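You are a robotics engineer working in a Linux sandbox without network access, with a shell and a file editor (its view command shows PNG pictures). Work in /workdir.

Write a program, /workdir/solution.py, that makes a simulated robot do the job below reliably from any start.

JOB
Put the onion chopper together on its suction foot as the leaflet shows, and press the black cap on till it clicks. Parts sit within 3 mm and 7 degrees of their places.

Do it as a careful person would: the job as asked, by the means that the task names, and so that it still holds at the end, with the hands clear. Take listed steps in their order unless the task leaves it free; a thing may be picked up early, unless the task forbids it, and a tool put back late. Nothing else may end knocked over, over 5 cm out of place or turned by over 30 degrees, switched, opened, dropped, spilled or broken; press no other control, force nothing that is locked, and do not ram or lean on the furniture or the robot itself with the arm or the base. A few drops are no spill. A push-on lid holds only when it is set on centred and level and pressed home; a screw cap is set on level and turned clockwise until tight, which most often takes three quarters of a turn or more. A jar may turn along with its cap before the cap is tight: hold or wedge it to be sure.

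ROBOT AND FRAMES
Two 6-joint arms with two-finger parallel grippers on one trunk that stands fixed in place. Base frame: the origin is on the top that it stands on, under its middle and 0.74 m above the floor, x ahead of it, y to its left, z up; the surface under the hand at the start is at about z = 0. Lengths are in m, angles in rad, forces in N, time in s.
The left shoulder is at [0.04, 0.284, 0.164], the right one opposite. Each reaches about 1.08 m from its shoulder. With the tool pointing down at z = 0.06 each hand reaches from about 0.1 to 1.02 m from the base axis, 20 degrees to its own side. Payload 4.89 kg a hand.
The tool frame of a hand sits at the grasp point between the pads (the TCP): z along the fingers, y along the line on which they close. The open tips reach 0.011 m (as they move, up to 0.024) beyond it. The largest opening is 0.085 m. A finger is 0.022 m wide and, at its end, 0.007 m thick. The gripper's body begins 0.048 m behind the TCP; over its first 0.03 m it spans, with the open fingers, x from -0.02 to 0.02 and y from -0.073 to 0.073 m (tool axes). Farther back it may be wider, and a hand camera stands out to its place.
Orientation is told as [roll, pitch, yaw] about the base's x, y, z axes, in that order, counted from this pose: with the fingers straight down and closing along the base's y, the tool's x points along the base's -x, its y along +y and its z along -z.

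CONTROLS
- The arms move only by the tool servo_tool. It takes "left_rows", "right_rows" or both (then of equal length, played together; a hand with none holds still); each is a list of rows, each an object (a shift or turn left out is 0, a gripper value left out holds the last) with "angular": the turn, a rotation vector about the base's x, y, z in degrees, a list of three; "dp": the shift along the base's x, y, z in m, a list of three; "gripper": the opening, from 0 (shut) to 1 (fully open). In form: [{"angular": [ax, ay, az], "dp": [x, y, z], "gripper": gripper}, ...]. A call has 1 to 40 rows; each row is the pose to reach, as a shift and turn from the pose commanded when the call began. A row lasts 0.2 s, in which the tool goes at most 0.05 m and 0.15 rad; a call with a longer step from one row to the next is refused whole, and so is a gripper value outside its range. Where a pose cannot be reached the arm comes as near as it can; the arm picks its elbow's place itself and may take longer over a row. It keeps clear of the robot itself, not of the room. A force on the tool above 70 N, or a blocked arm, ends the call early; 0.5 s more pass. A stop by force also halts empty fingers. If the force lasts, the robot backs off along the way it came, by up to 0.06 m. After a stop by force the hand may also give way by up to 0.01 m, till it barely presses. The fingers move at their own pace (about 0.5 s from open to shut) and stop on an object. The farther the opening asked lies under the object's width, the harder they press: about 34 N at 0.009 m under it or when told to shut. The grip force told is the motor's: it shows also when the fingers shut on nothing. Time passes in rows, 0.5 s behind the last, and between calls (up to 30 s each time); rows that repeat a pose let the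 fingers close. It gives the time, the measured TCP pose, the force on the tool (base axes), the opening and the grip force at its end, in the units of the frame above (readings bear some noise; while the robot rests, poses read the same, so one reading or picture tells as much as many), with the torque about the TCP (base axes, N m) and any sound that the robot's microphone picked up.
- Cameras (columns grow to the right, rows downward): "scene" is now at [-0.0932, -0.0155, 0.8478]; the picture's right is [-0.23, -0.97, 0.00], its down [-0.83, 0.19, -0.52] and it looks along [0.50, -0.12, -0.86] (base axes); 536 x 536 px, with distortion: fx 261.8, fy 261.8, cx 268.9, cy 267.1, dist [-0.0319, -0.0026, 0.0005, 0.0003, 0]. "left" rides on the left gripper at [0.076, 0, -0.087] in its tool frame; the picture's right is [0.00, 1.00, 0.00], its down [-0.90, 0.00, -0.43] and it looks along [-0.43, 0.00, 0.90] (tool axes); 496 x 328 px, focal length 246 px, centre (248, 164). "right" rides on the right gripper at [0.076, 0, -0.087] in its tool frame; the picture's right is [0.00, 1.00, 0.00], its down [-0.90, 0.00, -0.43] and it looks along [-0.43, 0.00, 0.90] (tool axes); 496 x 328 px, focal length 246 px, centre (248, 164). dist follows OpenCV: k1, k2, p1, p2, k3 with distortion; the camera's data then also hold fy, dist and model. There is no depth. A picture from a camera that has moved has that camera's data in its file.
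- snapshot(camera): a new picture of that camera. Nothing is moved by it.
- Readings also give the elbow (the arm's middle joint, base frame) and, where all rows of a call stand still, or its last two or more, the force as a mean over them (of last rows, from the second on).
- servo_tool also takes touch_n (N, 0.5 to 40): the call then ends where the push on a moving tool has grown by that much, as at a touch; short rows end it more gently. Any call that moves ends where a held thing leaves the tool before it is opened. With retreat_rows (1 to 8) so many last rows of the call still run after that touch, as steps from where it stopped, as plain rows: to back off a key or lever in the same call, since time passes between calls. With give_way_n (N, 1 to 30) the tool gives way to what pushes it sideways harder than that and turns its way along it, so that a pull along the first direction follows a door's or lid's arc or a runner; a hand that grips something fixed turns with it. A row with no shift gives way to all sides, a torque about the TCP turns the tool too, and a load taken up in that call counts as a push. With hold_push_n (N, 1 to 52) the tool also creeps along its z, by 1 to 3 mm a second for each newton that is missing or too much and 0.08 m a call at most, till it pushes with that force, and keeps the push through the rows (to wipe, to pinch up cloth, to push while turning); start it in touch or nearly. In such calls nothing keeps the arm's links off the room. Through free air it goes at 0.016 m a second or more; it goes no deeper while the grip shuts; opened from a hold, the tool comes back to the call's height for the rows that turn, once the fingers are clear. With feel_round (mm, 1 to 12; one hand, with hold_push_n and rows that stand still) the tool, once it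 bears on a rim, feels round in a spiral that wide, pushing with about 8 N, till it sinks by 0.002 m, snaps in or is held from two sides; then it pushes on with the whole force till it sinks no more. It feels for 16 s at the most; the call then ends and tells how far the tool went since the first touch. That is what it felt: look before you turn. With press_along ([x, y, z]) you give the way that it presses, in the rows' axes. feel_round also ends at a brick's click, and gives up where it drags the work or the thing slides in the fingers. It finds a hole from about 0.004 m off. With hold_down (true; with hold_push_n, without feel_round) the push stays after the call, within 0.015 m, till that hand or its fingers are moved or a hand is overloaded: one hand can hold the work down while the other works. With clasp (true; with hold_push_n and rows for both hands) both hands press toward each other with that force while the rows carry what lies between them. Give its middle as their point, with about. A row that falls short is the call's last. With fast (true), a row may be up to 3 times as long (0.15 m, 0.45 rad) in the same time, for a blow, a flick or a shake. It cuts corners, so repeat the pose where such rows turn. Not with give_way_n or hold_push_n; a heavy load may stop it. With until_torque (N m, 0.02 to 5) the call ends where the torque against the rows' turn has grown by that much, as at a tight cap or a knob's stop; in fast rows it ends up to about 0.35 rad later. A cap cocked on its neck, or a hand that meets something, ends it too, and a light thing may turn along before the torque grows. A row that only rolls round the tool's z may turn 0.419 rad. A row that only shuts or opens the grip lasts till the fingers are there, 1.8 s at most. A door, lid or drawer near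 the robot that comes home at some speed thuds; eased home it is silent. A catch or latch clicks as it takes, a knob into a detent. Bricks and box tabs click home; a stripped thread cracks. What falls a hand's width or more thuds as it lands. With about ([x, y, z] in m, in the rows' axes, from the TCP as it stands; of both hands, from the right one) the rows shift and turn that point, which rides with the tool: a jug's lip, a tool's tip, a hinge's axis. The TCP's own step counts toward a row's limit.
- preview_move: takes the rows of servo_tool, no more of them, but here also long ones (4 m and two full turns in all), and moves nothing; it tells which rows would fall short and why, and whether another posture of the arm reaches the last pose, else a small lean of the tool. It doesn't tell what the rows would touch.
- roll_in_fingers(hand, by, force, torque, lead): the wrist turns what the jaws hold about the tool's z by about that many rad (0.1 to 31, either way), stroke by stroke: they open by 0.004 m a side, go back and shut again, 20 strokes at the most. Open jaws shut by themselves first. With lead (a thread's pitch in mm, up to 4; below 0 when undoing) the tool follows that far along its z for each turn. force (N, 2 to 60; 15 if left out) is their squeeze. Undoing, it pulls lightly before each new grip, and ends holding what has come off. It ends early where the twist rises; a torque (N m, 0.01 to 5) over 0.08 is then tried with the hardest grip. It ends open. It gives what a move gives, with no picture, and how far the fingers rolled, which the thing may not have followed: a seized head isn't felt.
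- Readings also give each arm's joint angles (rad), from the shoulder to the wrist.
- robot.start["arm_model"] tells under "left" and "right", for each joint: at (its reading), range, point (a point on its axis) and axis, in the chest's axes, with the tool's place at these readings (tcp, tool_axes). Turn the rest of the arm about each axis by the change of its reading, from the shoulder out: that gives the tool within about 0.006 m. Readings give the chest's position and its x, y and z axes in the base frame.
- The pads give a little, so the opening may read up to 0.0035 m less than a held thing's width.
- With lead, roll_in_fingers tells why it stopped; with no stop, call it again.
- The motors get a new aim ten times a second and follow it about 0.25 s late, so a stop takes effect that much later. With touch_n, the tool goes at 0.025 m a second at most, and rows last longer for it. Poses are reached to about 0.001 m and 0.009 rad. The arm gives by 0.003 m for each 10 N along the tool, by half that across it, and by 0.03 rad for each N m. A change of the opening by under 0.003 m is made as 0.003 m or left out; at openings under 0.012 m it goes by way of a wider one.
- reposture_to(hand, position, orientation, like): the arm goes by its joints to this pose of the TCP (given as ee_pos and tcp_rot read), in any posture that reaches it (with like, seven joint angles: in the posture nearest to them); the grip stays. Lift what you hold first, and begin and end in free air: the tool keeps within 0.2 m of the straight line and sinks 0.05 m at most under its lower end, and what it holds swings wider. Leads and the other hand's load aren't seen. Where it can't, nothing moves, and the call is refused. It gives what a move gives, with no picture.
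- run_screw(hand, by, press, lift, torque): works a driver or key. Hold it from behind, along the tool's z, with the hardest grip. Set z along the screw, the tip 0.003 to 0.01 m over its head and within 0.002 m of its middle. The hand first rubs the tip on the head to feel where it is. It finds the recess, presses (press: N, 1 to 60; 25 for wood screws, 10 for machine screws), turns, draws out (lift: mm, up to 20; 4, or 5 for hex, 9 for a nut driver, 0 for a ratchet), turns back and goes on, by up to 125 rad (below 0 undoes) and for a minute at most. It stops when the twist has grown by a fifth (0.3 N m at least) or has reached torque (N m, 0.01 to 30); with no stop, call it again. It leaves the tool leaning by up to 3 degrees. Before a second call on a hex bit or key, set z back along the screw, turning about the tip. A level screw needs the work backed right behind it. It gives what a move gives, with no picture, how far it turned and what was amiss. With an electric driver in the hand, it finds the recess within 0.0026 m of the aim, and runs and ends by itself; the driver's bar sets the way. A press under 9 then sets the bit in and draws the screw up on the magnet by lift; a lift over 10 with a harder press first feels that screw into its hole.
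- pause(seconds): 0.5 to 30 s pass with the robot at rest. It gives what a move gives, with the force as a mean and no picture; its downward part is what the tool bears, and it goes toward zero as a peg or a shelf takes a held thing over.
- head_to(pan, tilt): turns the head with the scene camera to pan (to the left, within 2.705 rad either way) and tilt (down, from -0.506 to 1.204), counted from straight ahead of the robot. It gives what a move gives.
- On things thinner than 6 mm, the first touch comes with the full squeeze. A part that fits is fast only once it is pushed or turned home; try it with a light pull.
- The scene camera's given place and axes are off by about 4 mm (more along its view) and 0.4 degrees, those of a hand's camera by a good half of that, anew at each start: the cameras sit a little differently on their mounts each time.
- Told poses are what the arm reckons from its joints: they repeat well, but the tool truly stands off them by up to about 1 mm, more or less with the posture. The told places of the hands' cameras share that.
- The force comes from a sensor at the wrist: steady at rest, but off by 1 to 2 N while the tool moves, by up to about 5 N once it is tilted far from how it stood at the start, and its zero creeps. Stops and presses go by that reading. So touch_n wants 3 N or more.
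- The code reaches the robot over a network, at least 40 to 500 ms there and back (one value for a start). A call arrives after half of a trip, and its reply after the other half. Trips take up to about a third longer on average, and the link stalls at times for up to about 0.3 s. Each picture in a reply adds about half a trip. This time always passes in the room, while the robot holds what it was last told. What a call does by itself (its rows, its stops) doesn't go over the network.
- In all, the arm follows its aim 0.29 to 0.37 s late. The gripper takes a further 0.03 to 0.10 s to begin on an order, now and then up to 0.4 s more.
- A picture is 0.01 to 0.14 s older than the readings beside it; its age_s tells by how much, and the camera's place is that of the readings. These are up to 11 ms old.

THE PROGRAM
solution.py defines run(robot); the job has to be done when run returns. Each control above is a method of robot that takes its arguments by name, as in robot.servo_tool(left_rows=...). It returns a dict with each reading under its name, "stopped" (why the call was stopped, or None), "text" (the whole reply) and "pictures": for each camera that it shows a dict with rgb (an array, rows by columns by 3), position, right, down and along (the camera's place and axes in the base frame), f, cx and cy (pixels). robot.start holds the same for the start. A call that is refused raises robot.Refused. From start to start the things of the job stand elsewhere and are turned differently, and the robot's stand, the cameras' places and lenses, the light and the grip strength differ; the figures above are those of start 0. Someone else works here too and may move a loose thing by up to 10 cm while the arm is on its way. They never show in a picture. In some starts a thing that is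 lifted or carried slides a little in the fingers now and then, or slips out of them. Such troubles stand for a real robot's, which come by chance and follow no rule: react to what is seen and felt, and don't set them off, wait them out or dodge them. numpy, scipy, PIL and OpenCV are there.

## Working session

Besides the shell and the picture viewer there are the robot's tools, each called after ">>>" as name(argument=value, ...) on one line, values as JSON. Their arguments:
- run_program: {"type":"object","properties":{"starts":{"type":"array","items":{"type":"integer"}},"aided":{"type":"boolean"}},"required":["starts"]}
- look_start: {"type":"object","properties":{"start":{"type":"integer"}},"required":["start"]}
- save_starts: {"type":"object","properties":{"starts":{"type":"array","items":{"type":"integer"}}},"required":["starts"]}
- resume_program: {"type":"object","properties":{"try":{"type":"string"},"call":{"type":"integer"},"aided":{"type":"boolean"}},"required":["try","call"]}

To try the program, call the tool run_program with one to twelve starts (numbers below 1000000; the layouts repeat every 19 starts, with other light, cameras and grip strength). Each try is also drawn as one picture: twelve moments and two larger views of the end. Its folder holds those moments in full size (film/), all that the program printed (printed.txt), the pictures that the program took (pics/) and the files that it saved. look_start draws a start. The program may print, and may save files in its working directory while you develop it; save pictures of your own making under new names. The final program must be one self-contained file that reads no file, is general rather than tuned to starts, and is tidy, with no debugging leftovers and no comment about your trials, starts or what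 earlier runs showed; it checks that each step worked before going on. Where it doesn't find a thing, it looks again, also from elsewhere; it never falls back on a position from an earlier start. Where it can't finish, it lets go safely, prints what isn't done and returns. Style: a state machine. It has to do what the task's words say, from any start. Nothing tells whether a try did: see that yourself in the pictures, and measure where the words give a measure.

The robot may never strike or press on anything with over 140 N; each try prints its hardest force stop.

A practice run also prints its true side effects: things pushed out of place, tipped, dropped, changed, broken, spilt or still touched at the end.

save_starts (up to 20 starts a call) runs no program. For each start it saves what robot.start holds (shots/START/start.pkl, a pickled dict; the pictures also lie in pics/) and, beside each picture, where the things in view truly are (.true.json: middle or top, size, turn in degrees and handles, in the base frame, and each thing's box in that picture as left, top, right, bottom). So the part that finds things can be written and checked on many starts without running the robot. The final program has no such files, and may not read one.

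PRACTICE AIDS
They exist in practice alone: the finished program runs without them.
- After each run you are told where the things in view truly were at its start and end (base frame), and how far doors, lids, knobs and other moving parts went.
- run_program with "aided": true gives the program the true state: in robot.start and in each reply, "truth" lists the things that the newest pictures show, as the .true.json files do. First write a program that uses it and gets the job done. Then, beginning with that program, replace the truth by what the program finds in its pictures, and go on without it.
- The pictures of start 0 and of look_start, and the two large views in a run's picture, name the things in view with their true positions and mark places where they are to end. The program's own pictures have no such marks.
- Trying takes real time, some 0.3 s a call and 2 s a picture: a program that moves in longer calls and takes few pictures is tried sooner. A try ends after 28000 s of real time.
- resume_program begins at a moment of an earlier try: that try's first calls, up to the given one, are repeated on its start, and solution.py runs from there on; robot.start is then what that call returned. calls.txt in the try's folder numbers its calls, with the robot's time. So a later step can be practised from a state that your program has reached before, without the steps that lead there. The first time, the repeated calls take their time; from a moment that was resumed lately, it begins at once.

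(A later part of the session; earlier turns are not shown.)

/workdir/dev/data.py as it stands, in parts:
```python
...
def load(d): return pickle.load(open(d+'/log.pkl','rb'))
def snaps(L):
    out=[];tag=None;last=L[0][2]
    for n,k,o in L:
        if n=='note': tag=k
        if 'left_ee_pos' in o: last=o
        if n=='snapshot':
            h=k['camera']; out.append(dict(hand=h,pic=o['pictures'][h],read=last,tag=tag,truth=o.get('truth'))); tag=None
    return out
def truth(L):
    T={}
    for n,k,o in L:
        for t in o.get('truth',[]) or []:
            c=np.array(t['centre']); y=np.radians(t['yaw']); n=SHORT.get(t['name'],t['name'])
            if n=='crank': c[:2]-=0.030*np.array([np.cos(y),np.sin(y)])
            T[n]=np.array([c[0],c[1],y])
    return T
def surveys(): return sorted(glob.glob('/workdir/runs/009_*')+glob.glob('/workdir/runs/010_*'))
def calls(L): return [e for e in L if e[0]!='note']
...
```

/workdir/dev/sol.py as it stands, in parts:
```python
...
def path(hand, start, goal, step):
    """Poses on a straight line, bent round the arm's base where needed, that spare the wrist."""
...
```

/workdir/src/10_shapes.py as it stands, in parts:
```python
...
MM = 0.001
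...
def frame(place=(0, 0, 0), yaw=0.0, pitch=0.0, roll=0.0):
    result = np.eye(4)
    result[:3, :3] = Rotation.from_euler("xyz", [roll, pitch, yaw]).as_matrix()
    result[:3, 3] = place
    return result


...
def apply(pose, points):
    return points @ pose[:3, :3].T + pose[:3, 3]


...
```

```bash
cd /workdir; cat src/60_task.py; cat dev/rec.py dev/mk.sh
```

```text
# ---------------------------------------------------------------------------------------------
# The leaflet's steps
# ---------------------------------------------------------------------------------------------

@dataclass
class Step:
    name: str
    seat: float     # height of the part's underside in the finished chopper
    entry: float    # height above which its underside meets nothing
    grips: list     # ways to hold it: (distance along its x, height of the fingertips, width)
    yaw: float = 0.0


SPINDLE_TOP = 0.144
STEPS = [
    Step("bowl", 0.016, 0.029, [(0, 0.022, 0.006)]),
    Step("spindle", 0.020, 0.062, [(0, 0.092, 0.014)]),
    Step("green", 0.026, SPINDLE_TOP, [(0, 0.005, 0.029)], yaw=np.pi / 2),
    Step("spacer", 0.046, SPINDLE_TOP, [(0, 0.002, 0.031)]),
    Step("orange", 0.060, SPINDLE_TOP, [(0, 0.005, 0.029)]),
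    Step("guard", 0.080, SPINDLE_TOP, [(0, 0.004, 0.0305)]),
    Step("lid", 0.088, SPINDLE_TOP, [(0, 0.014, 0.038)]),
    Step("crank", 0.118, SPINDLE_TOP, [(0, 0.002, 0.029), (0.034, 0.001, 0.018)], yaw=-np.pi / 2),
    Step("cap", 0.135, SPINDLE_TOP, [(0, 0.002, 0.026)]),
]
SHAFT = {name: Shape('black', [square((7, z), (7, 113), (5.7, 115)), SPINDLE_TIP], period=np.pi / 2) for name, z in (('spacer', 40), ('lid', 98))}
PALM = 0.048                    # behind the TCP


@dataclass
class Grasp:
    hand: str
    hold: np.ndarray    # the part's pose in the tool's frame
    width: float
    opening: float      # of the fingers on their way down

    def tool_at(self, pose):
        return pose @ np.linalg.inv(self.hold)


def turns_of(name):
    """The turns about its axis after which a part is as good as before."""
    return np.arange(0, 2 * np.pi - 0.01, SHAPES[name].period or np.pi / 8)


def holds(step):
    """Every way to hold a part: its cost, the part's pose in the tool's frame, and the grip's width."""
    for number, (along, tips, width) in enumerate(step.grips):
        for yaw in (0, np.pi) if step.name == "crank" else (0,):
            for pitch in (0, 0.15, -0.15, 0.3, -0.3, 0.45, -0.45):
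                tool = tool_frame((along, 0, tips + 0.006 + 0.009 * abs(np.sin(pitch))), yaw, pitch)
                tool = moved(tool, (0.006 - fingertip_reach(width)) * tool[:3, 2])
                yield 4 * abs(pitch) + 2.5 * number, np.linalg.inv(tool), width


def awkwardness(hand, tool):
    """Grows as a pose nears the ends of the arm's reach; infinite beyond them."""
    distance, twist = wrist_of(hand, tool)[0], abs(twist_of(hand, tool))
    if not 0.24 < distance < 0.92 or twist > 2.85:
        return np.inf
    return ramp(-distance, -0.3, -0.24) + 0.5 * distance + ramp(distance, 0.8, 0.92) + 0.1 * twist


def parking_pose(hand):
    """Behind the arm's base, where it leaves the whole table to the other arm."""
    place = ARM_BASE[hand] + 0.4 * np.array([np.cos(2.55), SIDE[hand] * np.sin(2.55)])
    return tool_frame((*place, 0.36), SIDE[hand] * 2.89)


def survey_poses(hand):
    side = SIDE[hand]
    return [tool_frame((x, side * y, 0.39), side * yaw, pitch)
            for x, y, yaw, pitch in ((0.46, 0.4, 0, 0.3), (0.24, 0.13, -0.3, 0.445), (0.48, 0.06, 0, 0.3))]


# ---------------------------------------------------------------------------------------------
# The state machine
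# ---------------------------------------------------------------------------------------------

class State(Enum):
    SURVEY = auto()
    CALIBRATE = auto()
    SEARCH = auto()
    CHOOSE = auto()
    APPROACH = auto()
    GRIP = auto()
    CARRY = auto()
    THREAD = auto()
    RELEASE = auto()
    CHECK = auto()
    FINISH = auto()
    END = auto()


class Stuck(Exception):
    """The job cannot go on."""


class Assembly:
    def __init__(self, robot):
        self.arms = Arms(robot)
        self.poses = {}             # of all things but the one in the hand
        self.foot = {}              # as each arm reckons it
        self.todo = list(STEPS)
        self.grasp = None
        self.holding = False
        self.spindle = frame((0, 0, STEPS[1].seat))     # from the foot's middle

    def run(self):
        state = State.SURVEY
        lost = 0
        while state is not State.END:
            try:
                state = getattr(self, state.name.lower())()
            except Stuck as trouble:
                hand = self.grasp.hand if self.grasp else None
                if self.holding and self.arms.opening(hand) < self.grasp.width - 0.004 and lost < 8:
                    lost += 1
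                    log("LOST", self.step.name, state.name, self.arms.tool(hand)[:3, 3], self.arms.reading.get("heard"))
                    self.holding = False
                    self.arms.look(hand)
                    self.arms.move(hand, at_height(self.arms.tool(hand), 0.3))
                    self.arms.set_fingers(hand, FULL_OPENING)
                    state = State.SEARCH
                    continue
                print("Stuck:", trouble)
                state = State.END

    @property
    def step(self):
        return self.todo[0]

    def pieces(self, *left_out):
        return [piece for name, pose in self.poses.items() if name not in left_out
                for piece in placed(SHAPES[name], pose)]

    def obstacles(self, hand, *left_out):
        other = [arm for arm in HANDS if arm != hand]
        return np.vstack([apply(pose, surface_of(name)) for name, pose in self.poses.items() if name not in left_out]
                         + [surface(piece, 0.01) for piece in robot_pieces(self.arms.reading, other)])

    def way_to(self, hand, goal):
        load = placed(SHAPES[self.step.name], self.grasp.hold) if self.holding else []
        return route(hand, self.arms.tool(hand), goal, hand_solid(self.arms.opening(hand), load),
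                     self.obstacles(hand), 0.05 - self.grasp.tool_at(np.eye(4))[2, 3] * -1 if self.holding else 0.18)

    def travel(self, hand, goal):
        poses = self.way_to(hand, goal)
        if not (poses and self.arms.follow(hand, poses)):
            raise Stuck(f"the {hand} arm did not get to {goal[:3, 3].round(3)}: {self.arms.reading['stopped']}")

    def park(self, hand):
        if np.linalg.norm(self.arms.tool(hand)[:3, 3] - parking_pose(hand)[:3, 3]) > 0.02:
            self.travel(hand, parking_pose(hand))

    def make_way_for(self, hand):
        self.park("left" if hand == "right" else "right")

    def survey(self):
        views = []
        for hand in HANDS:
            self.make_way_for(hand)
            for pose in survey_poses(hand):
                self.travel(hand, pose)
                views.append(self.arms.look(hand))
        for name in SHAPES:
            score, self.poses[name] = find(name, views, self.pieces())
        return State.CALIBRATE

    def search(self):
        hand, name = self.grasp.hand, self.step.name
        views = [self.arms.look(hand)]
        for pose in survey_poses(hand):
            self.travel(hand, pose)
            views.append(self.arms.look(hand))
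        score, pose = find(name, views, self.pieces(name))
        log("search", name, score, None if pose is None else pose[:3, 3])
        if score < 0.3:
            raise Stuck("not found")
        self.poses[name] = pose
        return State.CHOOSE

    def calibrate(self):
        for hand in reversed(HANDS):
            self.make_way_for(hand)
            place = self.poses["foot"][:3, 3]
            heading = wrist_of(hand, tool_frame(place))[1]
            views = []
            for height, turn in ((0.25, -1.57), (0.15, -1.57), (0.15, 0), (0.15, 1.57), (0.25, 1.57)):
                self.travel(hand, tool_frame(place + height * UP, heading + turn))
                views.append(self.arms.look(hand))
            mount, foot, agreement = calibrate(views, SHAPES["foot"], self.poses["foot"], self.pieces("foot"))
            self.arms.mount[hand], self.foot[hand], self.poses["foot"] = mount, foot, foot
            log("cal", hand, mount[:3, 3] * 1000, cv2.Rodrigues(mount[:3, :3])[0].T * 1000, foot[:2, 3] * 1000, agreement)
        return State.CHOOSE

    def seat_pose(self, hand):
        pose = frame((0, 0, self.step.seat), self.step.yaw)
        if self.step.entry == SPINDLE_TOP:
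            pose = frame((*apply(self.spindle, 0.12 * UP)[:2], self.step.seat), self.step.yaw + yaw_of(self.spindle))
        return self.foot[hand] @ pose

    def best_seat(self, grasp, obstacles):
        """The cheapest of the equally good turns of the part in its seat, with that cost."""
        solid, options = hand_solid(grasp.opening), []
        for turn in turns_of(self.step.name):
            seat = self.seat_pose(grasp.hand) @ frame(yaw=turn)
            tool = grasp.tool_at(seat)
            options.append((awkwardness(grasp.hand, tool) + 100 * (0.02 - solid.clearance(tool, obstacles, 0.02)), seat))
        return min(options, key=lambda option: option[0])

    def choose(self):
        name, options = self.step.name, []
        for hand in HANDS:
            obstacles = self.obstacles(hand, name) if False else np.vstack(
                [apply(pose, surface_of(other)) for other, pose in self.poses.items() if other != name]
                + [surface(piece, 0.01) for piece in robot_pieces(self.arms.reading, ())])
            for cost, hold, width in holds(self.step):
                for spare in (0.026, 0.014):
                    grasp = Grasp(hand, hold, width, width + spare)
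                    solid = hand_solid(grasp.opening)
                    for turn in turns_of(name):
                        pose = self.poses[name] @ frame(yaw=turn)
                        tool = grasp.tool_at(pose)
                        total = cost + awkwardness(hand, tool) + 20 * (0.026 - spare)
                        if total < min([option[0] for option in options], default=np.inf) + 3:
                            gap = min(solid.clearance(raised(tool, up), obstacles, 0.015) for up in (0, 0.03, 0.06))
                            if gap > 0.002:
                                options.append((total + 150 * (0.015 - gap), grasp, pose))
        for cost, grasp, pose in sorted(options, key=lambda option: option[0])[:30]:
            self.make_way_for(grasp.hand)
            tool = grasp.tool_at(pose)
            way = self.way_to(grasp.hand, raised(tool, 0.07))
            if way and self.arms.reaches(grasp.hand, way[::-3][::-1] + [raised(tool, 0.035), tool]):
                self.grasp, self.poses[name] = grasp, pose
                log("grasp", name, grasp.hand, cost, tool[:3, 3], lean_of(tool @ FINGERS_DOWN), twist_of(grasp.hand, tool), grasp.opening)
                return State.APPROACH
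        raise Stuck(f"no way to grip the {name}")

    def measure(self, view):
        name, shape = self.step.name, SHAPES[self.step.name]
        spread = [0.01, 0.01, 0, 0, 0, 0.2 * (shape.period > 0)]
        return fit([view], shape, self.poses[name], spread, self.pieces(name))

    def approach(self):
        name, grasp = self.step.name, self.grasp
        self.arms.set_fingers(grasp.hand, FULL_OPENING)
        self.travel(grasp.hand, raised(grasp.tool_at(self.poses[name]), 0.09))
        view = self.arms.look(grasp.hand)
        score, pose = find(name, [view], self.pieces(name))
        log("seen", name, score, None if pose is None else (pose[:2, 3] - self.poses[name][:2, 3]) * 1000)
        if pose is None or score < 0.2:
            raise Stuck("not seen")
        if np.linalg.norm(pose[:2, 3] - self.poses[name][:2, 3]) > 0.015:
            self.poses[name] = pose
            return State.CHOOSE
        turn = wrap(yaw_of(pose) - yaw_of(self.poses[name]), SHAPES[name].period) if SHAPES[name].period else 0
        self.poses[name] = frame(pose[:3, 3], yaw_of(self.poses[name]) + turn)
        self.poses[name], agreement = self.measure(view)
        log("fit", name, agreement)
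        if agreement < 0.5:
            raise Stuck("poor fit")
        return State.GRIP

    def grip(self):
        name, grasp, arms = self.step.name, self.grasp, self.arms
        hand, tool = grasp.hand, grasp.tool_at(self.poses[name])
        arms.set_fingers(hand, grasp.opening)
        arms.settle(hand, raised(tool, 0.06))
        if not arms.move(hand, tool, step=0.004, touch_n=5):
            raise Stuck("touched on the way down " + str(arms.reading["stopped"]))
        pose, agreement = self.measure(arms.look(hand))
        log("near", name, agreement, (pose[:2, 3] - self.poses[name][:2, 3]) @ tool[:2, :2] * 1000, wrap(yaw_of(pose) - yaw_of(self.poses[name])))
        arms.settle(hand, tool)
        arms.set_fingers(hand, 0)
        log("width", arms.opening(hand), grasp.width)
        if abs(arms.opening(hand) - grasp.width) > 0.004:
            raise Stuck("bad grip")
        self.holding = True
        del self.poses[name]
        self.in_hand(arms.look(hand), "shut")
        return State.CARRY

    def in_hand(self, view, tag):
        guess = view.tool @ self.grasp.hold
        shape = SHAPES[self.step.name]
        pose, agreement = fit([view], shape, guess, [0.003, 0.0005, 0.003, 0, 0.05, 0.05 * (shape.period > 0)], axes=view.tool[:3, :3])
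        change = np.linalg.inv(view.tool) @ pose
        log("hand", tag, agreement, (change[:3, 3] - self.grasp.hold[:3, 3]) * 1000,
            np.degrees(cv2.Rodrigues(change[:3, :3] @ self.grasp.hold[:3, :3].T)[0].T))

    def carry(self):
        hand = self.grasp.hand
        self.seat = self.best_seat(self.grasp, self.obstacles(hand))[1]
        self.travel(hand, self.grasp.tool_at(raised(self.seat, self.step.entry - self.step.seat + 0.025)))
        self.in_hand(self.arms.look(hand), "above")
        return State.THREAD

    def thread(self):
        grasp, arms, step = self.grasp, self.arms, self.step
        hand, tool = grasp.hand, grasp.tool_at(self.seat)
        arms.settle(hand, raised(tool, step.entry - step.seat + 0.005))
        short = -0.004
        if step.entry == SPINDLE_TOP:
            short = max(short, SPINDLE_TOP + 0.004 - PALM * abs(tool[2, 2]) - tool[2, 3])
        for turn in (0, 4, -4, 8, -8, 12, -12):
            tool = grasp.tool_at(self.seat @ frame(yaw=np.radians(turn)))
            if turn:
                arms.move(hand, raised(arms.tool(hand), 0.004), step=0.004)
                arms.settle(hand, at_height(tool, arms.tool(hand)[2, 3]))
            arms.move(hand, raised(tool, short), step=0.002, touch_n=10)
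            left = arms.tool(hand)[2, 3] - tool[2, 3] - max(short, 0)
            log("thread", step.name, turn, left * 1000, bool(arms.reading["stopped"]))
            if arms.opening(hand) < grasp.width - 0.004:
                raise Stuck("lost")
            if left < (0.008 if step.name == "cap" else 0.003):
                break
        else:
            raise Stuck("does not go on")
        if step.name == "cap":
            arms.servo(hand, [{}] * 15, hold_push_n=30)
            log("press", (arms.tool(hand)[:3, 3] - tool[:3, 3]) * 1000, arms.reading.get("heard"))
        arms.look(hand)
        return State.RELEASE

    def release(self):
        hand = self.grasp.hand
        self.arms.set_fingers(hand, self.grasp.width + 0.014)
        self.holding = False
        self.poses[self.step.name] = self.seat
        tool = self.arms.tool(hand)
        self.arms.move(hand, raised(tool, 0.2 - tool[2, 3]), step=0.02)
        self.arms.set_fingers(hand, FULL_OPENING)
        return State.CHECK

    def check(self):
        hand, name = self.grasp.hand, self.step.name
        view = self.arms.look(hand)
        pose, agreement = fit([view], SHAPES[name], self.seat, [0.002, 0.002, 0.002, 0, 0, 0.1 * (SHAPES[name].period > 0)])
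        log("check", name, agreement, (pose[:3, 3] - self.seat[:3, 3]) * 1000, np.degrees(wrap(yaw_of(pose) - yaw_of(self.seat))))
        self.todo.pop(0)
        if name in ("spindle", "spacer", "lid"):
            guess = self.foot[hand] @ self.spindle
            pose, agreement = fit([view], SHAPES["spindle"] if name == "spindle" else SHAFT[name], guess, [0.002, 0.002, 0, 0, 0, 0.15])
            log("shaft", agreement, (pose[:3, 3] - guess[:3, 3]) * 1000, np.degrees(yaw_of(pose)))
        return State.CHOOSE if self.todo else State.FINISH

    def finish(self):
        self.park(self.grasp.hand)
        return State.END


def run(robot):
    Assembly(robot).run()


# ---- development recorder ----
class _Rec:
    def __init__(s, robot):
        s._r = robot; s.start = robot.start; s.Refused = robot.Refused; s.log = [('start', {}, robot.start)]
    def note(s, tag, **k): s.log.append(('note', dict(k, tag=tag), {}))
    def __getattr__(s, n):
        f = getattr(s._r, n)
        def g(**k):
            o = f(**k); s.log.append((n, k, o)); return o
        return g
    def save(s):
        import pickle
        pickle.dump(s.log, open('log.pkl', 'wb'))
_lines = []
_rec = None
def log(*a):
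    def f(x):
        if isinstance(x, (float, np.floating)): return f'{x:.3f}'
        if isinstance(x, np.ndarray): return '[' + ' '.join(f'{v:.1f}' if abs(x).max() > 1 else f'{v:.3f}' for v in x.ravel()) + ']'
        return str(x)
    _lines.append(f'{sum(e[0] != "note" for e in _rec.log) - 1:3d} ' + ' '.join(map(f, a))); _rec.note(_lines[-1])
_run = run
def run(robot):
    global _rec
    _rec = _Rec(robot)
    try: _run(_rec)
    finally:
        _rec.save(); open('log.txt', 'w').write('\n'.join(_lines) + '\n')
#!/bin/bash
cd /workdir; cat src/*.py dev/rec.py > solution.py; python3 -m py_compile solution.py && rm -rf __pycache__
```

```bash
cd /workdir; cat dev/data.py dev/ev.py dev/show.py dev/common.py dev/t9.py; ls runs; cat runs/015_start0/log.txt; ls runs/015_start0; nproc; free -g
```

```text
import pickle,glob,numpy as np
SHORT={'crank chopper bowl':'bowl','square spindle':'spindle','green paddle':'green','spacer ring':'spacer','orange paddle':'orange','splash guard':'guard','crank chopper lid':'lid','crank':'crank','spindle cap':'cap','leaflet':'leaflet'}
def load(d): return pickle.load(open(d+'/log.pkl','rb'))
def snaps(L):
    out=[];tag=None;last=L[0][2]
    for n,k,o in L:
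        if n=='note': tag=k
        if 'left_ee_pos' in o: last=o
        if n=='snapshot':
            h=k['camera']; out.append(dict(hand=h,pic=o['pictures'][h],read=last,tag=tag,truth=o.get('truth'))); tag=None
    return out
def truth(L):
    T={}
    for n,k,o in L:
        for t in o.get('truth',[]) or []:
            c=np.array(t['centre']); y=np.radians(t['yaw']); n=SHORT.get(t['name'],t['name'])
            if n=='crank': c[:2]-=0.030*np.array([np.cos(y),np.sin(y)])
            T[n]=np.array([c[0],c[1],y])
    return T
def surveys(): return sorted(glob.glob('/workdir/runs/009_*')+glob.glob('/workdir/runs/010_*'))
def calls(L): return [e for e in L if e[0]!='note']
def snap_at(L,i):
    C=calls(L); n,k,o=C[i]; assert n=='snapshot',n
    last=[e[2] for e in C[:i] if 'left_ee_pos' in e[2]][-1]
    return dict(hand=k['camera'],pic=o['pictures'][k['camera']],read=last,truth={SHORT.get(t['name'],t['name']):t for t in o.get('truth') or []})
"""per run: in-hand true pose changes, losses, moves by the other person"""
import sys; sys.path.insert(0,'/workdir/dev')
from common import *
import glob
def hub(t,n):
    c=np.array(t['centre'],float); y=np.radians(t['yaw'])
    if n=='crank': c[:2]-=0.030*np.array([np.cos(y),np.sin(y)])
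    return c
for d in sorted(glob.glob('/workdir/runs/'+sys.argv[1])):
    L=load(d); C=calls(L); print('==',d.split('/')[-1]); prev={}; shut=None; i=-1
    for e in L:
        if e[0]!='note':
            i+=1; n,k,o=e
            if 'left_ee_pos' in o: last=o
            if o.get('stopped') and 'as much as was asked' not in o['stopped']: print('  ',i,o['stopped'][:70],o.get('heard'))
            T={SHORT.get(t['name'],t['name']):t for t in o.get('truth') or []}
            continue
        w=e[1]['tag'].split()
        if w[1]=='grasp': name,hand=w[2],w[3]
        if w[1]=='hand' and name in T:
            tool=told_tool(last,hand); t=T[name]; p=apply(np.linalg.inv(tool),hub(t,name))*1000; yaw=t['yaw']-np.degrees(yaw_of(tool))
            if w[2]=='shut': shut=(p,yaw,t['tilt'],e[1]['tag'])
            elif shut:
                dy=wrap(yaw-shut[1],360)
                if abs(p-shut[0]).max()>1.5 or abs(dy)>1.6 or t['tilt']>1: print('  ',i,'SLIDE',name,(p-shut[0]).round(1),round(dy),t['tilt'],'|',shut[3][13:],'|',e[1]['tag'][14:])
        if w[1] in('LOST','search') : print('  ',e[1]['tag'],T.get(name) and (T[name]['centre'],T[name]['tilt']))
        if w[1]=='seen' and 'None' not in w and max(abs(float(x.strip('[]'))) for x in w[4:6])>8: print('  ',e[1]['tag'])
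        if w[1]=='thread' and w[3]!='0': print('  ',e[1]['tag'])
import sys; sys.path.insert(0,'/workdir/dev')
from common import *
import glob
d=glob.glob('/workdir/runs/'+sys.argv[1])[0]; ims=[]; L=load(d)
for a in sys.argv[2:]:
    im=snap_at(L,int(a))['pic']['rgb'].copy()
    k=1.1 if len(sys.argv)>6 else 1.5
    im=cv2.resize(im,None,fx=k,fy=k,interpolation=cv2.INTER_CUBIC); cv2.putText(im,a,(5,22),0,0.8,(255,255,0),2); ims.append(im)
grid(ims,3 if len(ims)>4 else 2)
import sys,glob,types,pickle
sys.path.insert(0,'/workdir/dev')
from data import *
def build(files=None):
    src=''.join(open(f).read() for f in sorted(glob.glob('/workdir/src/*.py')))
    open('/workdir/dev/sol.py','w').write(src)
build()
from sol import *
import sol
def view(s,mount=None):
    h=s['hand']; r=s['read']
    return View(s['pic'],h,r,np.eye(4) if mount is None else mount)
def up(v,k=2): return cv2.resize(np.clip(v.rgb,0,255).astype(np.uint8),None,fx=k,fy=k,interpolation=cv2.INTER_CUBIC)
def draw(v,im,pieces,k=2,col=(0,255,255)):
    for p in pieces:
        px=(v.project(p)+0.5)*k-0.5
        cv2.polylines(im,[cv2.convexHull(np.int32(np.clip(px,-4000,4000)*16))],True,col,1,cv2.LINE_AA,4)
def grid(ims,n,name='/workdir/pics/b.png'):
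    H=max(i.shape[0] for i in ims);W=max(i.shape[1] for i in ims)
    ims=[np.pad(i,((0,H-i.shape[0]),(0,W-i.shape[1]),(0,0))) for i in ims]
    ims=ims+[ims[0]*0]*(-len(ims)%n)
    cv2.imwrite(name,np.vstack([np.hstack(ims[i:i+n]) for i in range(0,len(ims),n)])[...,::-1])
def old(run):
    return [dict(hand=h,pic=p,read=r,tag=t) for t,h,p,r in pickle.load(open(f'/workdir/runs/{run}/log.pkl','rb'))]
from common import *
import glob,collections
def hub(t,n):
    c=np.array(t['centre'],float); y=np.radians(t['yaw'])
    if n=='crank': c[:2]-=0.030*np.array([np.cos(y),np.sin(y)])
    return c
def one(d):
    L=load(d); i=-1; M={}; out=[]; S=[]
    for e in L:
        if e[0]!='note':
            i+=1
            if e[0]=='snapshot': S.append(i)
            continue
        w=e[1]['tag'].split()
        if w[1]=='cal':
            V=[view(snap_at(L,j)) for j in S[-5:]]; xy=[float(x.strip('[]')) for x in w[-3:-1]]
            a,M[w[2]],F=calibrate(V,SHAPES['foot'],frame((xy[0]/1000,xy[1]/1000,0)),[])
        if w[1]=='grasp': name,hand,lean=w[2],w[3],float(w[8])
        if w[1]=='hand' and lean==0:
            s=snap_at(L,i); v=view(s,M[hand]); t=s['truth'].get(name)
            if t is None: continue
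            if w[2]=='shut':
                yaw=yaw_of(v.tool); per=SHAPES[name].period
                if name=='crank': yaw+=np.pi*np.round(wrap(np.radians(t['yaw'])-yaw)/np.pi)
                hold=np.linalg.inv(v.tool)@frame((*v.tool[:2,3],0),yaw); p0=apply(np.linalg.inv(v.tool),hub(t,name)); y0=t['yaw']-np.degrees(yaw_of(v.tool))
            a,h=measure_hold(v,name,hold); dp=(h[:3,3]-hold[:3,3])*1000; dr=np.degrees(cv2.Rodrigues(h[:3,:3]@hold[:3,:3].T)[0].ravel())
            tp=(apply(np.linalg.inv(v.tool),hub(t,name))-p0)*1000; ty=-wrap(t['yaw']-np.degrees(yaw_of(v.tool))-y0,360)*(SHAPES[name].period>2)
            out.append((name,w[2],d[-11:],i,a,dp[0]-tp[0],dp[2]-tp[2],dr[1],dr[2]-ty,tp[2],ty))
    return out
if __name__=='__main__':
    from multiprocessing import Pool
    cv2.setNumThreads(1)
    R=sum(Pool(2).map(one,sorted(glob.glob('/workdir/runs/015_*')+glob.glob('/workdir/runs/012_*7'))),[])
    for n in SHAPES:
        for k in('shut','above'):
            A=np.array([r[4:9] for r in R if r[0]==n and r[1]==k])
            if len(A): print(n,k,len(A),'min a %.2f'%A[:,0].min(),'mean',A.mean(0).round(1),'max',abs(A[:,1:]).max(0).round(1))
    for r in R:
        if abs(r[9])>1.5 or abs(r[10])>2: print(r[:4],np.round(r[4:],1))
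002_start1
003_start0
004_start0
005_start0
006_start0
007_start0
008_start0
008_start10
008_start6
009_start19
009_start20
009_start21
009_start22
009_start23
009_start24
009_start25
009_start26
009_start27
009_start28
010_start29
010_start30
010_start31
010_start32
010_start33
010_start34
010_start35
010_start36
010_start37
011_start14
011_start7
012_start5
012_start7
013_start7
014_start7
015_start0
015_start1
015_start10
015_start2
015_start3
015_start4
015_start5
015_start6
015_start8
015_start9
016_start3
 29 cal right [0.1 -1.7 1.7] [-1.8 -2.8 -1.4] [370.5 -149.2] 0.911
 45 cal left [1.3 -0.6 2.1] [6.0 0.2 -0.0] [368.8 -151.0] 0.896
 46 grasp bowl left 0.263 [0.421 0.069 0.047] 0.000 0.111 0.032
 49 seen bowl 0.547 [48.4 6.5]
 50 grasp bowl left 0.273 [0.469 0.076 0.047] 0.000 0.055 0.032
 53 seen bowl 0.586 [1.2 0.1]
 53 fit bowl 0.696
 59 near bowl 0.429 [-0.113 -0.062] 0.000
 60 width 0.006 0.006
 61 hand shut 0.806 [1.3 -0.4 1.7] [-0.0 1.0 -0.0]
 63 hand above 0.784 [0.1 -1.0 1.3] [0.000 0.509 0.000]
 67 thread bowl 0 -0.168 True
 72 check bowl 0.857 [-0.1 -0.6 -1.2] 0.000
 73 grasp spindle left 0.236 [0.470 0.315 0.117] 0.000 -0.244 0.040
 76 seen spindle 0.636 [-2.9 0.5]
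 76 fit spindle 0.959
 82 near spindle 0.915 [-0.116 0.039] -0.092
 85 width 0.014 0.014
 86 hand shut 0.955 [0.2 -0.6 3.0] [0.0 1.0 -0.7]
 89 hand above 0.989 [-2.0 -1.4 4.9] [-0.0 1.2 -1.5]
 92 thread spindle 0 -0.061 True
 97 check spindle 0.953 [-1.2 -1.7 -3.4] 0.665
 97 shaft 0.854 [-1.0 -0.5 0.0] 1.798
102 grasp green right 0.323 [0.278 0.165 0.029] 0.000 0.112 0.055
109 seen green 0.729 [-0.6 2.5]
109 fit green 0.869
113 near green 0.839 [0.688 -0.056] -0.002
117 width 0.029 0.029
118 hand shut 0.833 [0.397 -0.016 0.840] [0.000 -0.025 0.058]
121 hand above 0.550 [0.334 -0.361 0.518] [0.0 0.2 -2.3]
125 thread green 0 62.200 True
130 thread green 4 63.600 True
135 thread green -4 63.100 True
140 thread green 8 64.600 True
145 thread green -8 -0.200 False
150 check green 0.735 [-0.5 -1.4 -0.5] 3.206
154 grasp spacer left 0.224 [0.434 0.231 0.026] 0.000 0.146 0.057
159 seen spacer 0.588 [-2.0 -0.6]
159 fit spacer 0.743
165 near spacer 0.445 [-0.224 -0.492] 0.000
169 width 0.031 0.031
170 hand shut 1.000 [-1.8 -0.4 3.8] [0.0 2.1 0.0]
173 hand above 0.946 [-2.4 -0.7 3.6] [-0.000 0.064 0.000]
178 thread spacer 0 0.500 False
183 check spacer 0.543 [-0.7 -1.4 -1.0] 0.000
183 shaft 0.586 [0.6 -1.8 0.0] -10.780
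184 grasp orange left 0.236 [0.280 0.045 0.029] 0.000 -0.186 0.055
187 seen orange 0.608 [-3.1 -1.4]
187 fit orange 0.884
193 near orange 0.757 [0.258 -0.089] -0.000
197 width 0.029 0.029
198 hand shut 0.794 [-0.2 -1.1 1.0] [-0.000 0.103 0.264]
201 hand above 0.948 [-3.1 0.1 2.6] [0.000 0.443 0.319]
206 thread orange 0 -0.100 False
211 check orange 0.689 [-0.3 -0.2 -1.9] -0.784
216 grasp guard right 0.341 [0.349 -0.416 0.028] 0.000 0.071 0.056
221 seen guard 0.771 [-0.091 -0.819]
221 fit guard 0.995
227 near guard 0.592 [-0.162 0.143] 0.000
231 width 0.030 0.030
232 hand shut 0.935 [0.2 0.2 1.2] [0.000 0.371 -0.000]
235 hand above 0.923 [0.4 0.8 1.5] [-0.000 0.122 0.000]
240 thread guard 0 0.444 True
245 check guard 0.954 [-0.604 0.517 -0.750] 0.000
249 grasp lid left 0.321 [0.189 -0.205 0.037] 0.000 -0.022 0.064
256 seen lid 0.789 [-1.6 -0.5]
256 fit lid 0.901
260 near lid 0.596 [-0.148 -0.343] 0.000
264 width 0.038 0.038
265 hand shut 0.953 [-0.5 -1.3 0.8] [0.000 -0.074 -0.000]
268 hand above 0.832 [-0.2 -1.1 0.6] [-0.000 0.001 -0.000]
273 thread lid 0 -0.335 False
278 check lid 0.811 [-0.495 -0.848 -0.958] 0.000
278 shaft 0.660 [-1.9 1.0 0.0] -4.093
283 grasp crank right 2.168 [0.245 -0.534 0.028] 0.300 -0.382 0.055
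287 seen crank 0.734 [2.2 0.2]
287 fit crank 0.817
293 near crank 0.654 [0.293 -0.241] -0.018
297 width 0.029 0.029
298 hand shut 0.783 [1.9 -0.4 -1.4] [-0.0 3.8 0.4]
302 hand above 0.724 [0.2 -0.9 -1.7] [0.0 4.0 0.5]
306 thread crank 0 -0.027 True
311 check crank 0.665 [-0.3 -1.3 2.5] 0.061
315 grasp cap left 0.771 [0.398 -0.042 0.027] 0.000 -0.866 0.052
321 seen cap 0.553 [-2.2 -0.6]
321 fit cap 0.846
327 near cap 0.714 [0.052 0.303] 0.000
331 width 0.025 0.026
332 hand shut 1.000 [-0.1 -1.0 1.1] [-0.000 -0.526 -0.000]
334 hand above 1.000 [-0.551 -0.978 0.390] [0.0 -1.6 0.0]
338 thread cap 0 0.576 True
339 press [1.8 -1.3 -3.7] None
344 check cap 0.770 [0.012 0.170 -0.776] 0.000
calls.txt
film
film.png
log.pkl
log.txt
pics
printed.txt
solution.py
2
               total        used        free      shared  buff/cache   available
Mem:               3           0           3           0           0           3
Swap:              0           0           0
```

View /workdir/start0/pics/000_scene.png

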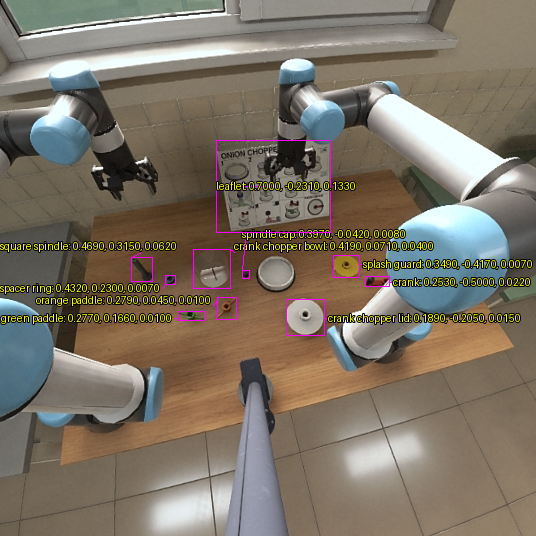

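```bash
cd /workdir; ls -la pics; cat dev/leaf.py; cat runs/015_start0/printed.txt; head -50 runs/015_start0/calls.txt | cut -c1-200; cat shots/0/pics/000_scene.true.json | head -60
```

```text
total 8536
drwxr-xr-x 2 agent agent    4096 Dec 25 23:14 .
drwxr-xr-x 8 agent agent    4096 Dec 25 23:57 ..
-rw-r--r-- 1 agent agent 1591742 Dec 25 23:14 a.png
-rw-r--r-- 1 agent agent 4417103 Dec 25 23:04 all.png
-rw-r--r-- 1 agent agent 1490534 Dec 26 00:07 b.png
-rw-r--r-- 1 agent agent 1227178 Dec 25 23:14 c.png
from common import *
import json
ims=[]
for d in surveys():
    L=load(d); T=truth(L); S=snaps(L)
    x,y,yaw=T['leaflet']; P=frame((x,y,0),yaw+np.pi/2)
    W,H=420,300
    u,v=np.meshgrid(np.linspace(210,-210,W),np.linspace(1,0,H))
    pts=apply(P,MM*np.dstack([-96+154*v,u,266*v]).reshape(-1,3))
    best=None
    for s in S:
        p=s['pic']; R=np.c_[p['right'],p['down'],p['along']]; l=(pts-p['position'])@R
        xy=l[:,:2]/l[:,2:]
        if 'dist' in p and p['dist'] is not None:
            k=p['dist']; r2=(xy**2).sum(1,keepdims=True); xy=xy*(1+k[0]*r2+k[1]*r2**2)
        px=xy*p['f']+[p['cx']-0.5,p['cy']-0.5]
        h,w=p['rgb'].shape[:2]
        ok=((px[:,0]>0)&(px[:,0]<w)&(px[:,1]>0)&(px[:,1]<h)&(l[:,2]>0)).mean()
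        if s['hand']=='scene':
            im=cv2.remap(p['rgb'],np.float32(px[:,0].reshape(H,W)),np.float32(px[:,1].reshape(H,W)),cv2.INTER_CUBIC)
            best=im
    im=cv2.resize(best,(378,270)); cv2.putText(im,d[-2:],(330,20),0,0.7,(255,0,0),2); ims.append(im)
grid(ims,5)
1 5.3 s servo_tool
2 10.3 s servo_tool
3 12.6 s servo_tool
4 15.8 s servo_tool
5 15.9 s snapshot
6 19.6 s servo_tool
7 19.8 s snapshot
8 22.8 s servo_tool
9 22.9 s snapshot
10 28.4 s servo_tool
11 33.5 s servo_tool
12 37.3 s servo_tool
13 42.6 s servo_tool
14 46.1 s servo_tool
15 46.3 s snapshot
16 50.0 s servo_tool
17 50.1 s snapshot
18 53.0 s servo_tool
19 53.2 s snapshot
20 73.5 s servo_tool
21 73.7 s snapshot
22 76.8 s servo_tool
23 77.0 s snapshot
24 81.7 s servo_tool
25 81.9 s snapshot
26 86.7 s servo_tool
27 86.9 s snapshot
28 90.1 s servo_tool
29 90.3 s snapshot
30 96.3 s servo_tool
31 101.3 s servo_tool
32 103.2 s servo_tool
33 109.4 s servo_tool
34 114.4 s servo_tool
35 119.5 s servo_tool
36 123.1 s servo_tool
37 123.3 s snapshot
38 126.5 s servo_tool
39 126.6 s snapshot
40 131.5 s servo_tool
41 131.7 s snapshot
42 136.5 s servo_tool
43 136.7 s snapshot
44 140.0 s servo_tool
45 140.2 s snapshot
46 141.9 s preview_move
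47 143.3 s servo_tool
48 147.6 s servo_tool
49 147.8 s snapshot
50 149.5 s preview_move
{"time_s": 0.0, "things": [{"name": "crank chopper bowl", "centre": [0.419, 0.071, 0.04], "size": [0.12, 0.12, 0.08], "yaw": -106.0, "tilt": 0, "foot_top_z": [0.0, 0.08], "box": [193, 249, 230, 288]}, {"name": "square spindle", "centre": [0.469, 0.315, 0.062], "size": [0.036, 0.036, 0.124], "yaw": 71.0, "tilt": 0, "foot_top_z": [0.0, 0.124], "box": [131, 257, 152, 281]}, {"name": "green paddle", "centre": [0.277, 0.166, 0.01], "size": [0.093, 0.029, 0.02], "yaw": -116.0, "tilt": 0, "foot_top_z": [0.0, 0.02], "box": [178, 311, 204, 320]}, {"name": "spacer ring", "centre": [0.432, 0.23, 0.007], "size": [0.031, 0.031, 0.014], "yaw": 125.0, "tilt": 0, "foot_top_z": [0.0, 0.014], "box": [165, 275, 175, 284]}, {"name": "orange paddle", "centre": [0.279, 0.045, 0.01], "size": [0.093, 0.029, 0.02], "yaw": -51.0, "tilt": 0, "foot_top_z": [0.0, 0.02], "box": [217, 297, 236, 319]}, {"name": "splash guard", "centre": [0.349, -0.417, 0.007], "size": [0.096, 0.096, 0.014], "yaw": 165.0, "tilt": 0, "foot_top_z": [0.0, 0.014], "box": [333, 255, 359, 277]}, {"name": "crank chopper lid", "centre": [0.189, -0.205, 0.015], "size": [0.126, 0.126, 0.03], "yaw": -131.0, "tilt": 0, "foot_top_z": [0.0, 0.03], "box": [286, 299, 324, 335]}, {"name": "crank", "centre": [0.253, -0.5, 0.022], "size": [0.089, 0.029, 0.044], "yaw": 81.0, "tilt": 0, "foot_top_z": [0.0, 0.044], "box": [365, 276, 389, 286]}, {"name": "spindle cap", "centre": [0.397, -0.042, 0.008], "size": [0.026, 0.026, 0.016], "yaw": -56.0, "tilt": 0, "foot_top_z": [0.0, 0.016], "box": [242, 270, 249, 278]}, {"name": "leaflet", "centre": [0.7, -0.231, 0.133], "size": [0.42, 0.193, 0.265], "yaw": -91.0, "tilt": 0, "foot_top_z": [0.0, 0.265], "box": [216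, 140, 330, 232]}]}
```

```bash
cd /workdir; cat > dev/leaf2.py <<'E'
from common import *
d='/workdir/runs/015_start0'; L=load(d); T=truth(L); S=snaps(L)
x,y,yaw=T['leaflet']; P=frame((x,y,0),yaw+np.pi/2)
W,H=1260,900
u,v=np.meshgrid(np.linspace(210,-210,W),np.linspace(1,0,H))
pts=apply(P,MM*np.dstack([-96+154*v,u,266*v]).reshape(-1,3))
print(len(S))
E
ls runs/003_start0/pics runs/004_start0/pics runs/005_start0/pics | head -80
```

```text
runs/003_start0/pics:
000_left.json
000_left.png
000_right.json
000_right.png
000_scene.json
000_scene.png
003_right.json
003_right.png
006_right.json
006_right.png
008_right.json
008_right.png
010_right.json
010_right.png
013_right.json
013_right.png
015_right.json
015_right.png
017_right.json
017_right.png
020_right.json
020_right.png
022_right.json
022_right.png
024_right.json
024_right.png
027_right.json
027_right.png
029_right.json
029_right.png
031_right.json
031_right.png

runs/004_start0/pics:
000_left.json
000_left.png
000_right.json
000_right.png
000_scene.json
000_scene.png
004_left.json
004_left.png
007_left.json
007_left.png
012_left.json
012_left.png
014_left.json
014_left.png
019_left.json
019_left.png
021_left.json
021_left.png
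026_left.json
026_left.png
029_left.json
029_left.png
034_left.json
034_left.png
036_left.json
036_left.png
044_right.json
044_right.png
046_right.json
046_right.png
051_right.json
051_right.png
053_right.json
053_right.png
058_right.json
058_right.png
061_right.json
061_right.png
066_right.json
066_right.png
068_right.json
068_right.png
074_right.json
074_right.png
076_right.json
```

View /workdir/pics/c.png

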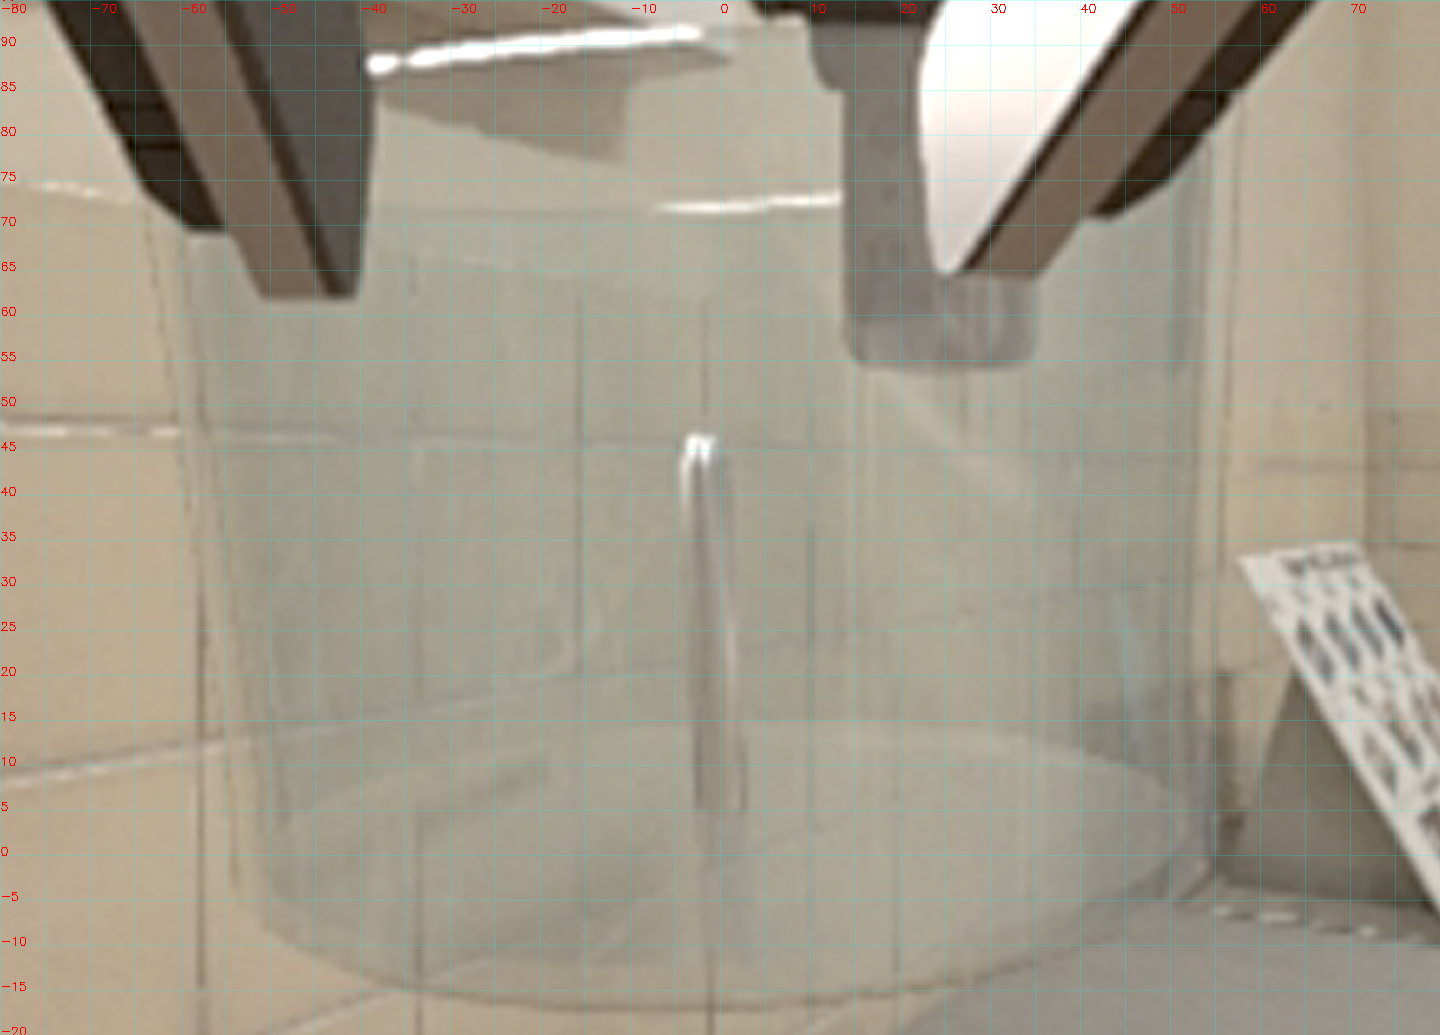

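```bash
cd /workdir; ls runs/002_start1/pics | head -40; python3 - <<'E'
import cv2,glob,numpy as np
fs=sorted(glob.glob('/workdir/runs/002_start1/pics/*.png'))
ims=[cv2.resize(cv2.imread(f),(372,246)) for f in fs]
for i,f in zip(ims,fs): cv2.putText(i,f.split('/')[-1],(5,20),0,0.6,(0,255,255),2)
ims=ims+[ims[0]*0]*(-len(ims)%4)
cv2.imwrite('/workdir/pics/b.png',np.vstack([np.hstack(ims[i:i+4]) for i in range(0,len(ims),4)]))
E
```

```text
000_left.json
000_left.png
000_right.json
000_right.png
000_scene.json
000_scene.png
```

View /workdir/pics/b.png

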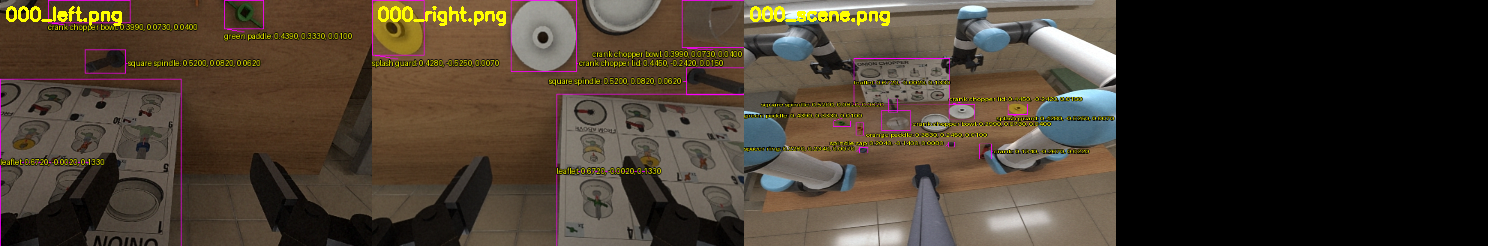

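```bash
cd /workdir; python3 - <<'E'
import cv2,glob,numpy as np
fs=sorted(glob.glob('/workdir/runs/003_start0/pics/0[0-3][1-9]_right.png'))[:8]
ims=[cv2.resize(cv2.imread(f),(372,246)) for f in fs]
for i,f in zip(ims,fs): cv2.putText(i,f.split('/')[-1],(5,20),0,0.6,(0,255,255),2)
ims=ims+[ims[0]*0]*(-len(ims)%4)
cv2.imwrite('/workdir/pics/b.png',np.vstack([np.hstack(ims[i:i+4]) for i in range(0,len(ims),4)]))
E
```

```text
(no output)
```

View /workdir/pics/b.png

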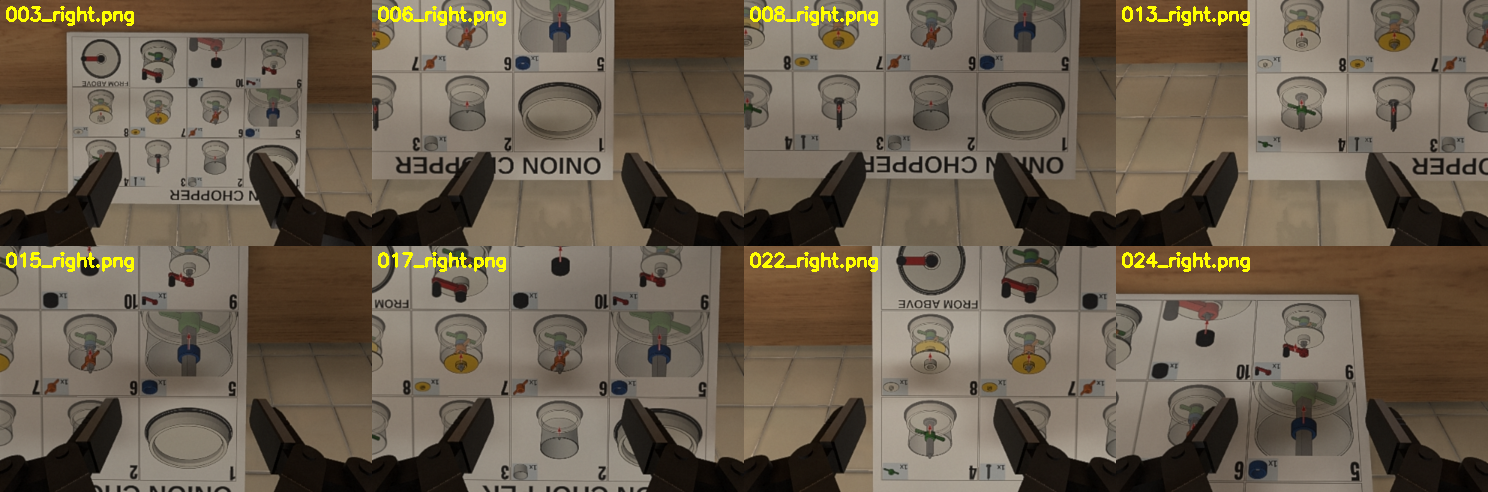

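```bash
cd /workdir; python3 - <<'E'
import sys; sys.path.insert(0,'dev')
from data import *
C=calls(load('runs/015_start0'))
for i in (46,338,339):
    n,k,o=C[i]; print(i,n,{a:b for a,b in k.items() if 'rows' not in a},[x for x in o if not x.startswith(('left','right'))]); print(o['text'][:700]); print()
C=calls(load('runs/016_start3'))
seen=set()
for n,k,o in C:
    if n=='preview_move' and 'fall short' in o['text'] and len(seen)<3:
        seen.add(o['text'][:500]); 
for s in seen: print(s,'\n')
import collections
for d in surveys():
    T=truth(load(d)); print(d[-2:],int(d[-2:])%19,' '.join(f'{n[:3]}({T[n][0]:.2f},{T[n][1]:.2f})' for n in ('bowl','spindle','green','spacer','orange','guard','lid','crank','cap','leaflet')), round(np.degrees(T['leaflet'][2])))
E
```

```text
46 preview_move {} ['stopped', 'text', 'every row is in reach', 'truth', 'pictures']
every row is in reach

338 servo_tool {'touch_n': 10} ['stopped', 'text', 't', 'chest position', 'chest axes', 'head pan, tilt', 'heard', 'stopped in row 10 (left hand)', 'truth', 'pictures']
t: 780.2
left_ee_pos: [0.3695, -0.151, 0.1622]
left_tcp_rot: [-0.004, -0.004, -2.354]
left_contact_force: [-0.3, -0.2, -0.4]
left_ft_torque: [0.21, -0.1, 0.0]
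left_grip_width: 0.0255
left_gripper_force: 33.9
left_joint angles: [0.864, 0.419, 0.0, 1.538, 1.955, 1.567, -1.491]
left_elbow: [0.167, 0.284, 0.5521]
right_ee_pos: [-0.271, -0.6426, 0.3601]
right_tcp_rot: [0.002, 0.002, -2.888]
right_contact_force: [-0.4, -0.3, 0.3]
right_ft_torque: [0.01, -0.07, -0.03]
right_grip_width: 0.0851
right_gripper_force: 0.1
right_joint angles: [-2.894, -0.274, 0.0, 1.77, 1.494, 1.569, -0.005]
right_elbow: [0.1729, -0.3988, 0.5729]
left joints allow a turn about the tool's z of: [1.571, -4.538]
chest posit

339 servo_tool {'hold_push_n': 30} ['stopped', 'text', 't', 'chest position', 'chest axes', 'head pan, tilt', 'truth', 'pictures']
t: 784.1
left_ee_pos: [0.3706, -0.1523, 0.1579]
left_tcp_rot: [0.003, -0.006, -2.354]
left_contact_force: [-3.2, 3.3, 31.1]
left_mean force: [-2.47, 2.95, 25.27]
left_ft_torque: [0.2, 0.15, 0.0]
left_grip_width: 0.0255
left_gripper_force: 34.2
left_joint angles: [0.864, 0.424, 0.0, 1.546, 1.974, 1.566, -1.491]
left_elbow: [0.168, 0.2831, 0.5522]
right_ee_pos: [-0.2711, -0.6425, 0.3601]
right_tcp_rot: [0.002, 0.002, -2.888]
right_contact_force: [-0.5, -0.4, -0.1]
right_mean force: [-0.56, -0.26, 0.08]
right_ft_torque: [0.03, -0.09, -0.02]
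right_grip_width: 0.0851
right_gripper_force: 0.1
right_joint angles: [-2.894, -0.274, 0.0, 1.77, 1.494, 1.569, -0.005]
right_elbow: [0.1729, -0.3988, 0.572
Traceback (most recent call last):
  File "<stdin>", line 6, in <module>
  File "/workdir/dev/data.py", line 3, in load
    def load(d): return pickle.load(open(d+'/log.pkl','rb'))
                                    ~~~~^^^^^^^^^^^^^^^^^^^
FileNotFoundError: [Errno 2] No such file or directory: 'runs/016_start3/log.pkl'
```

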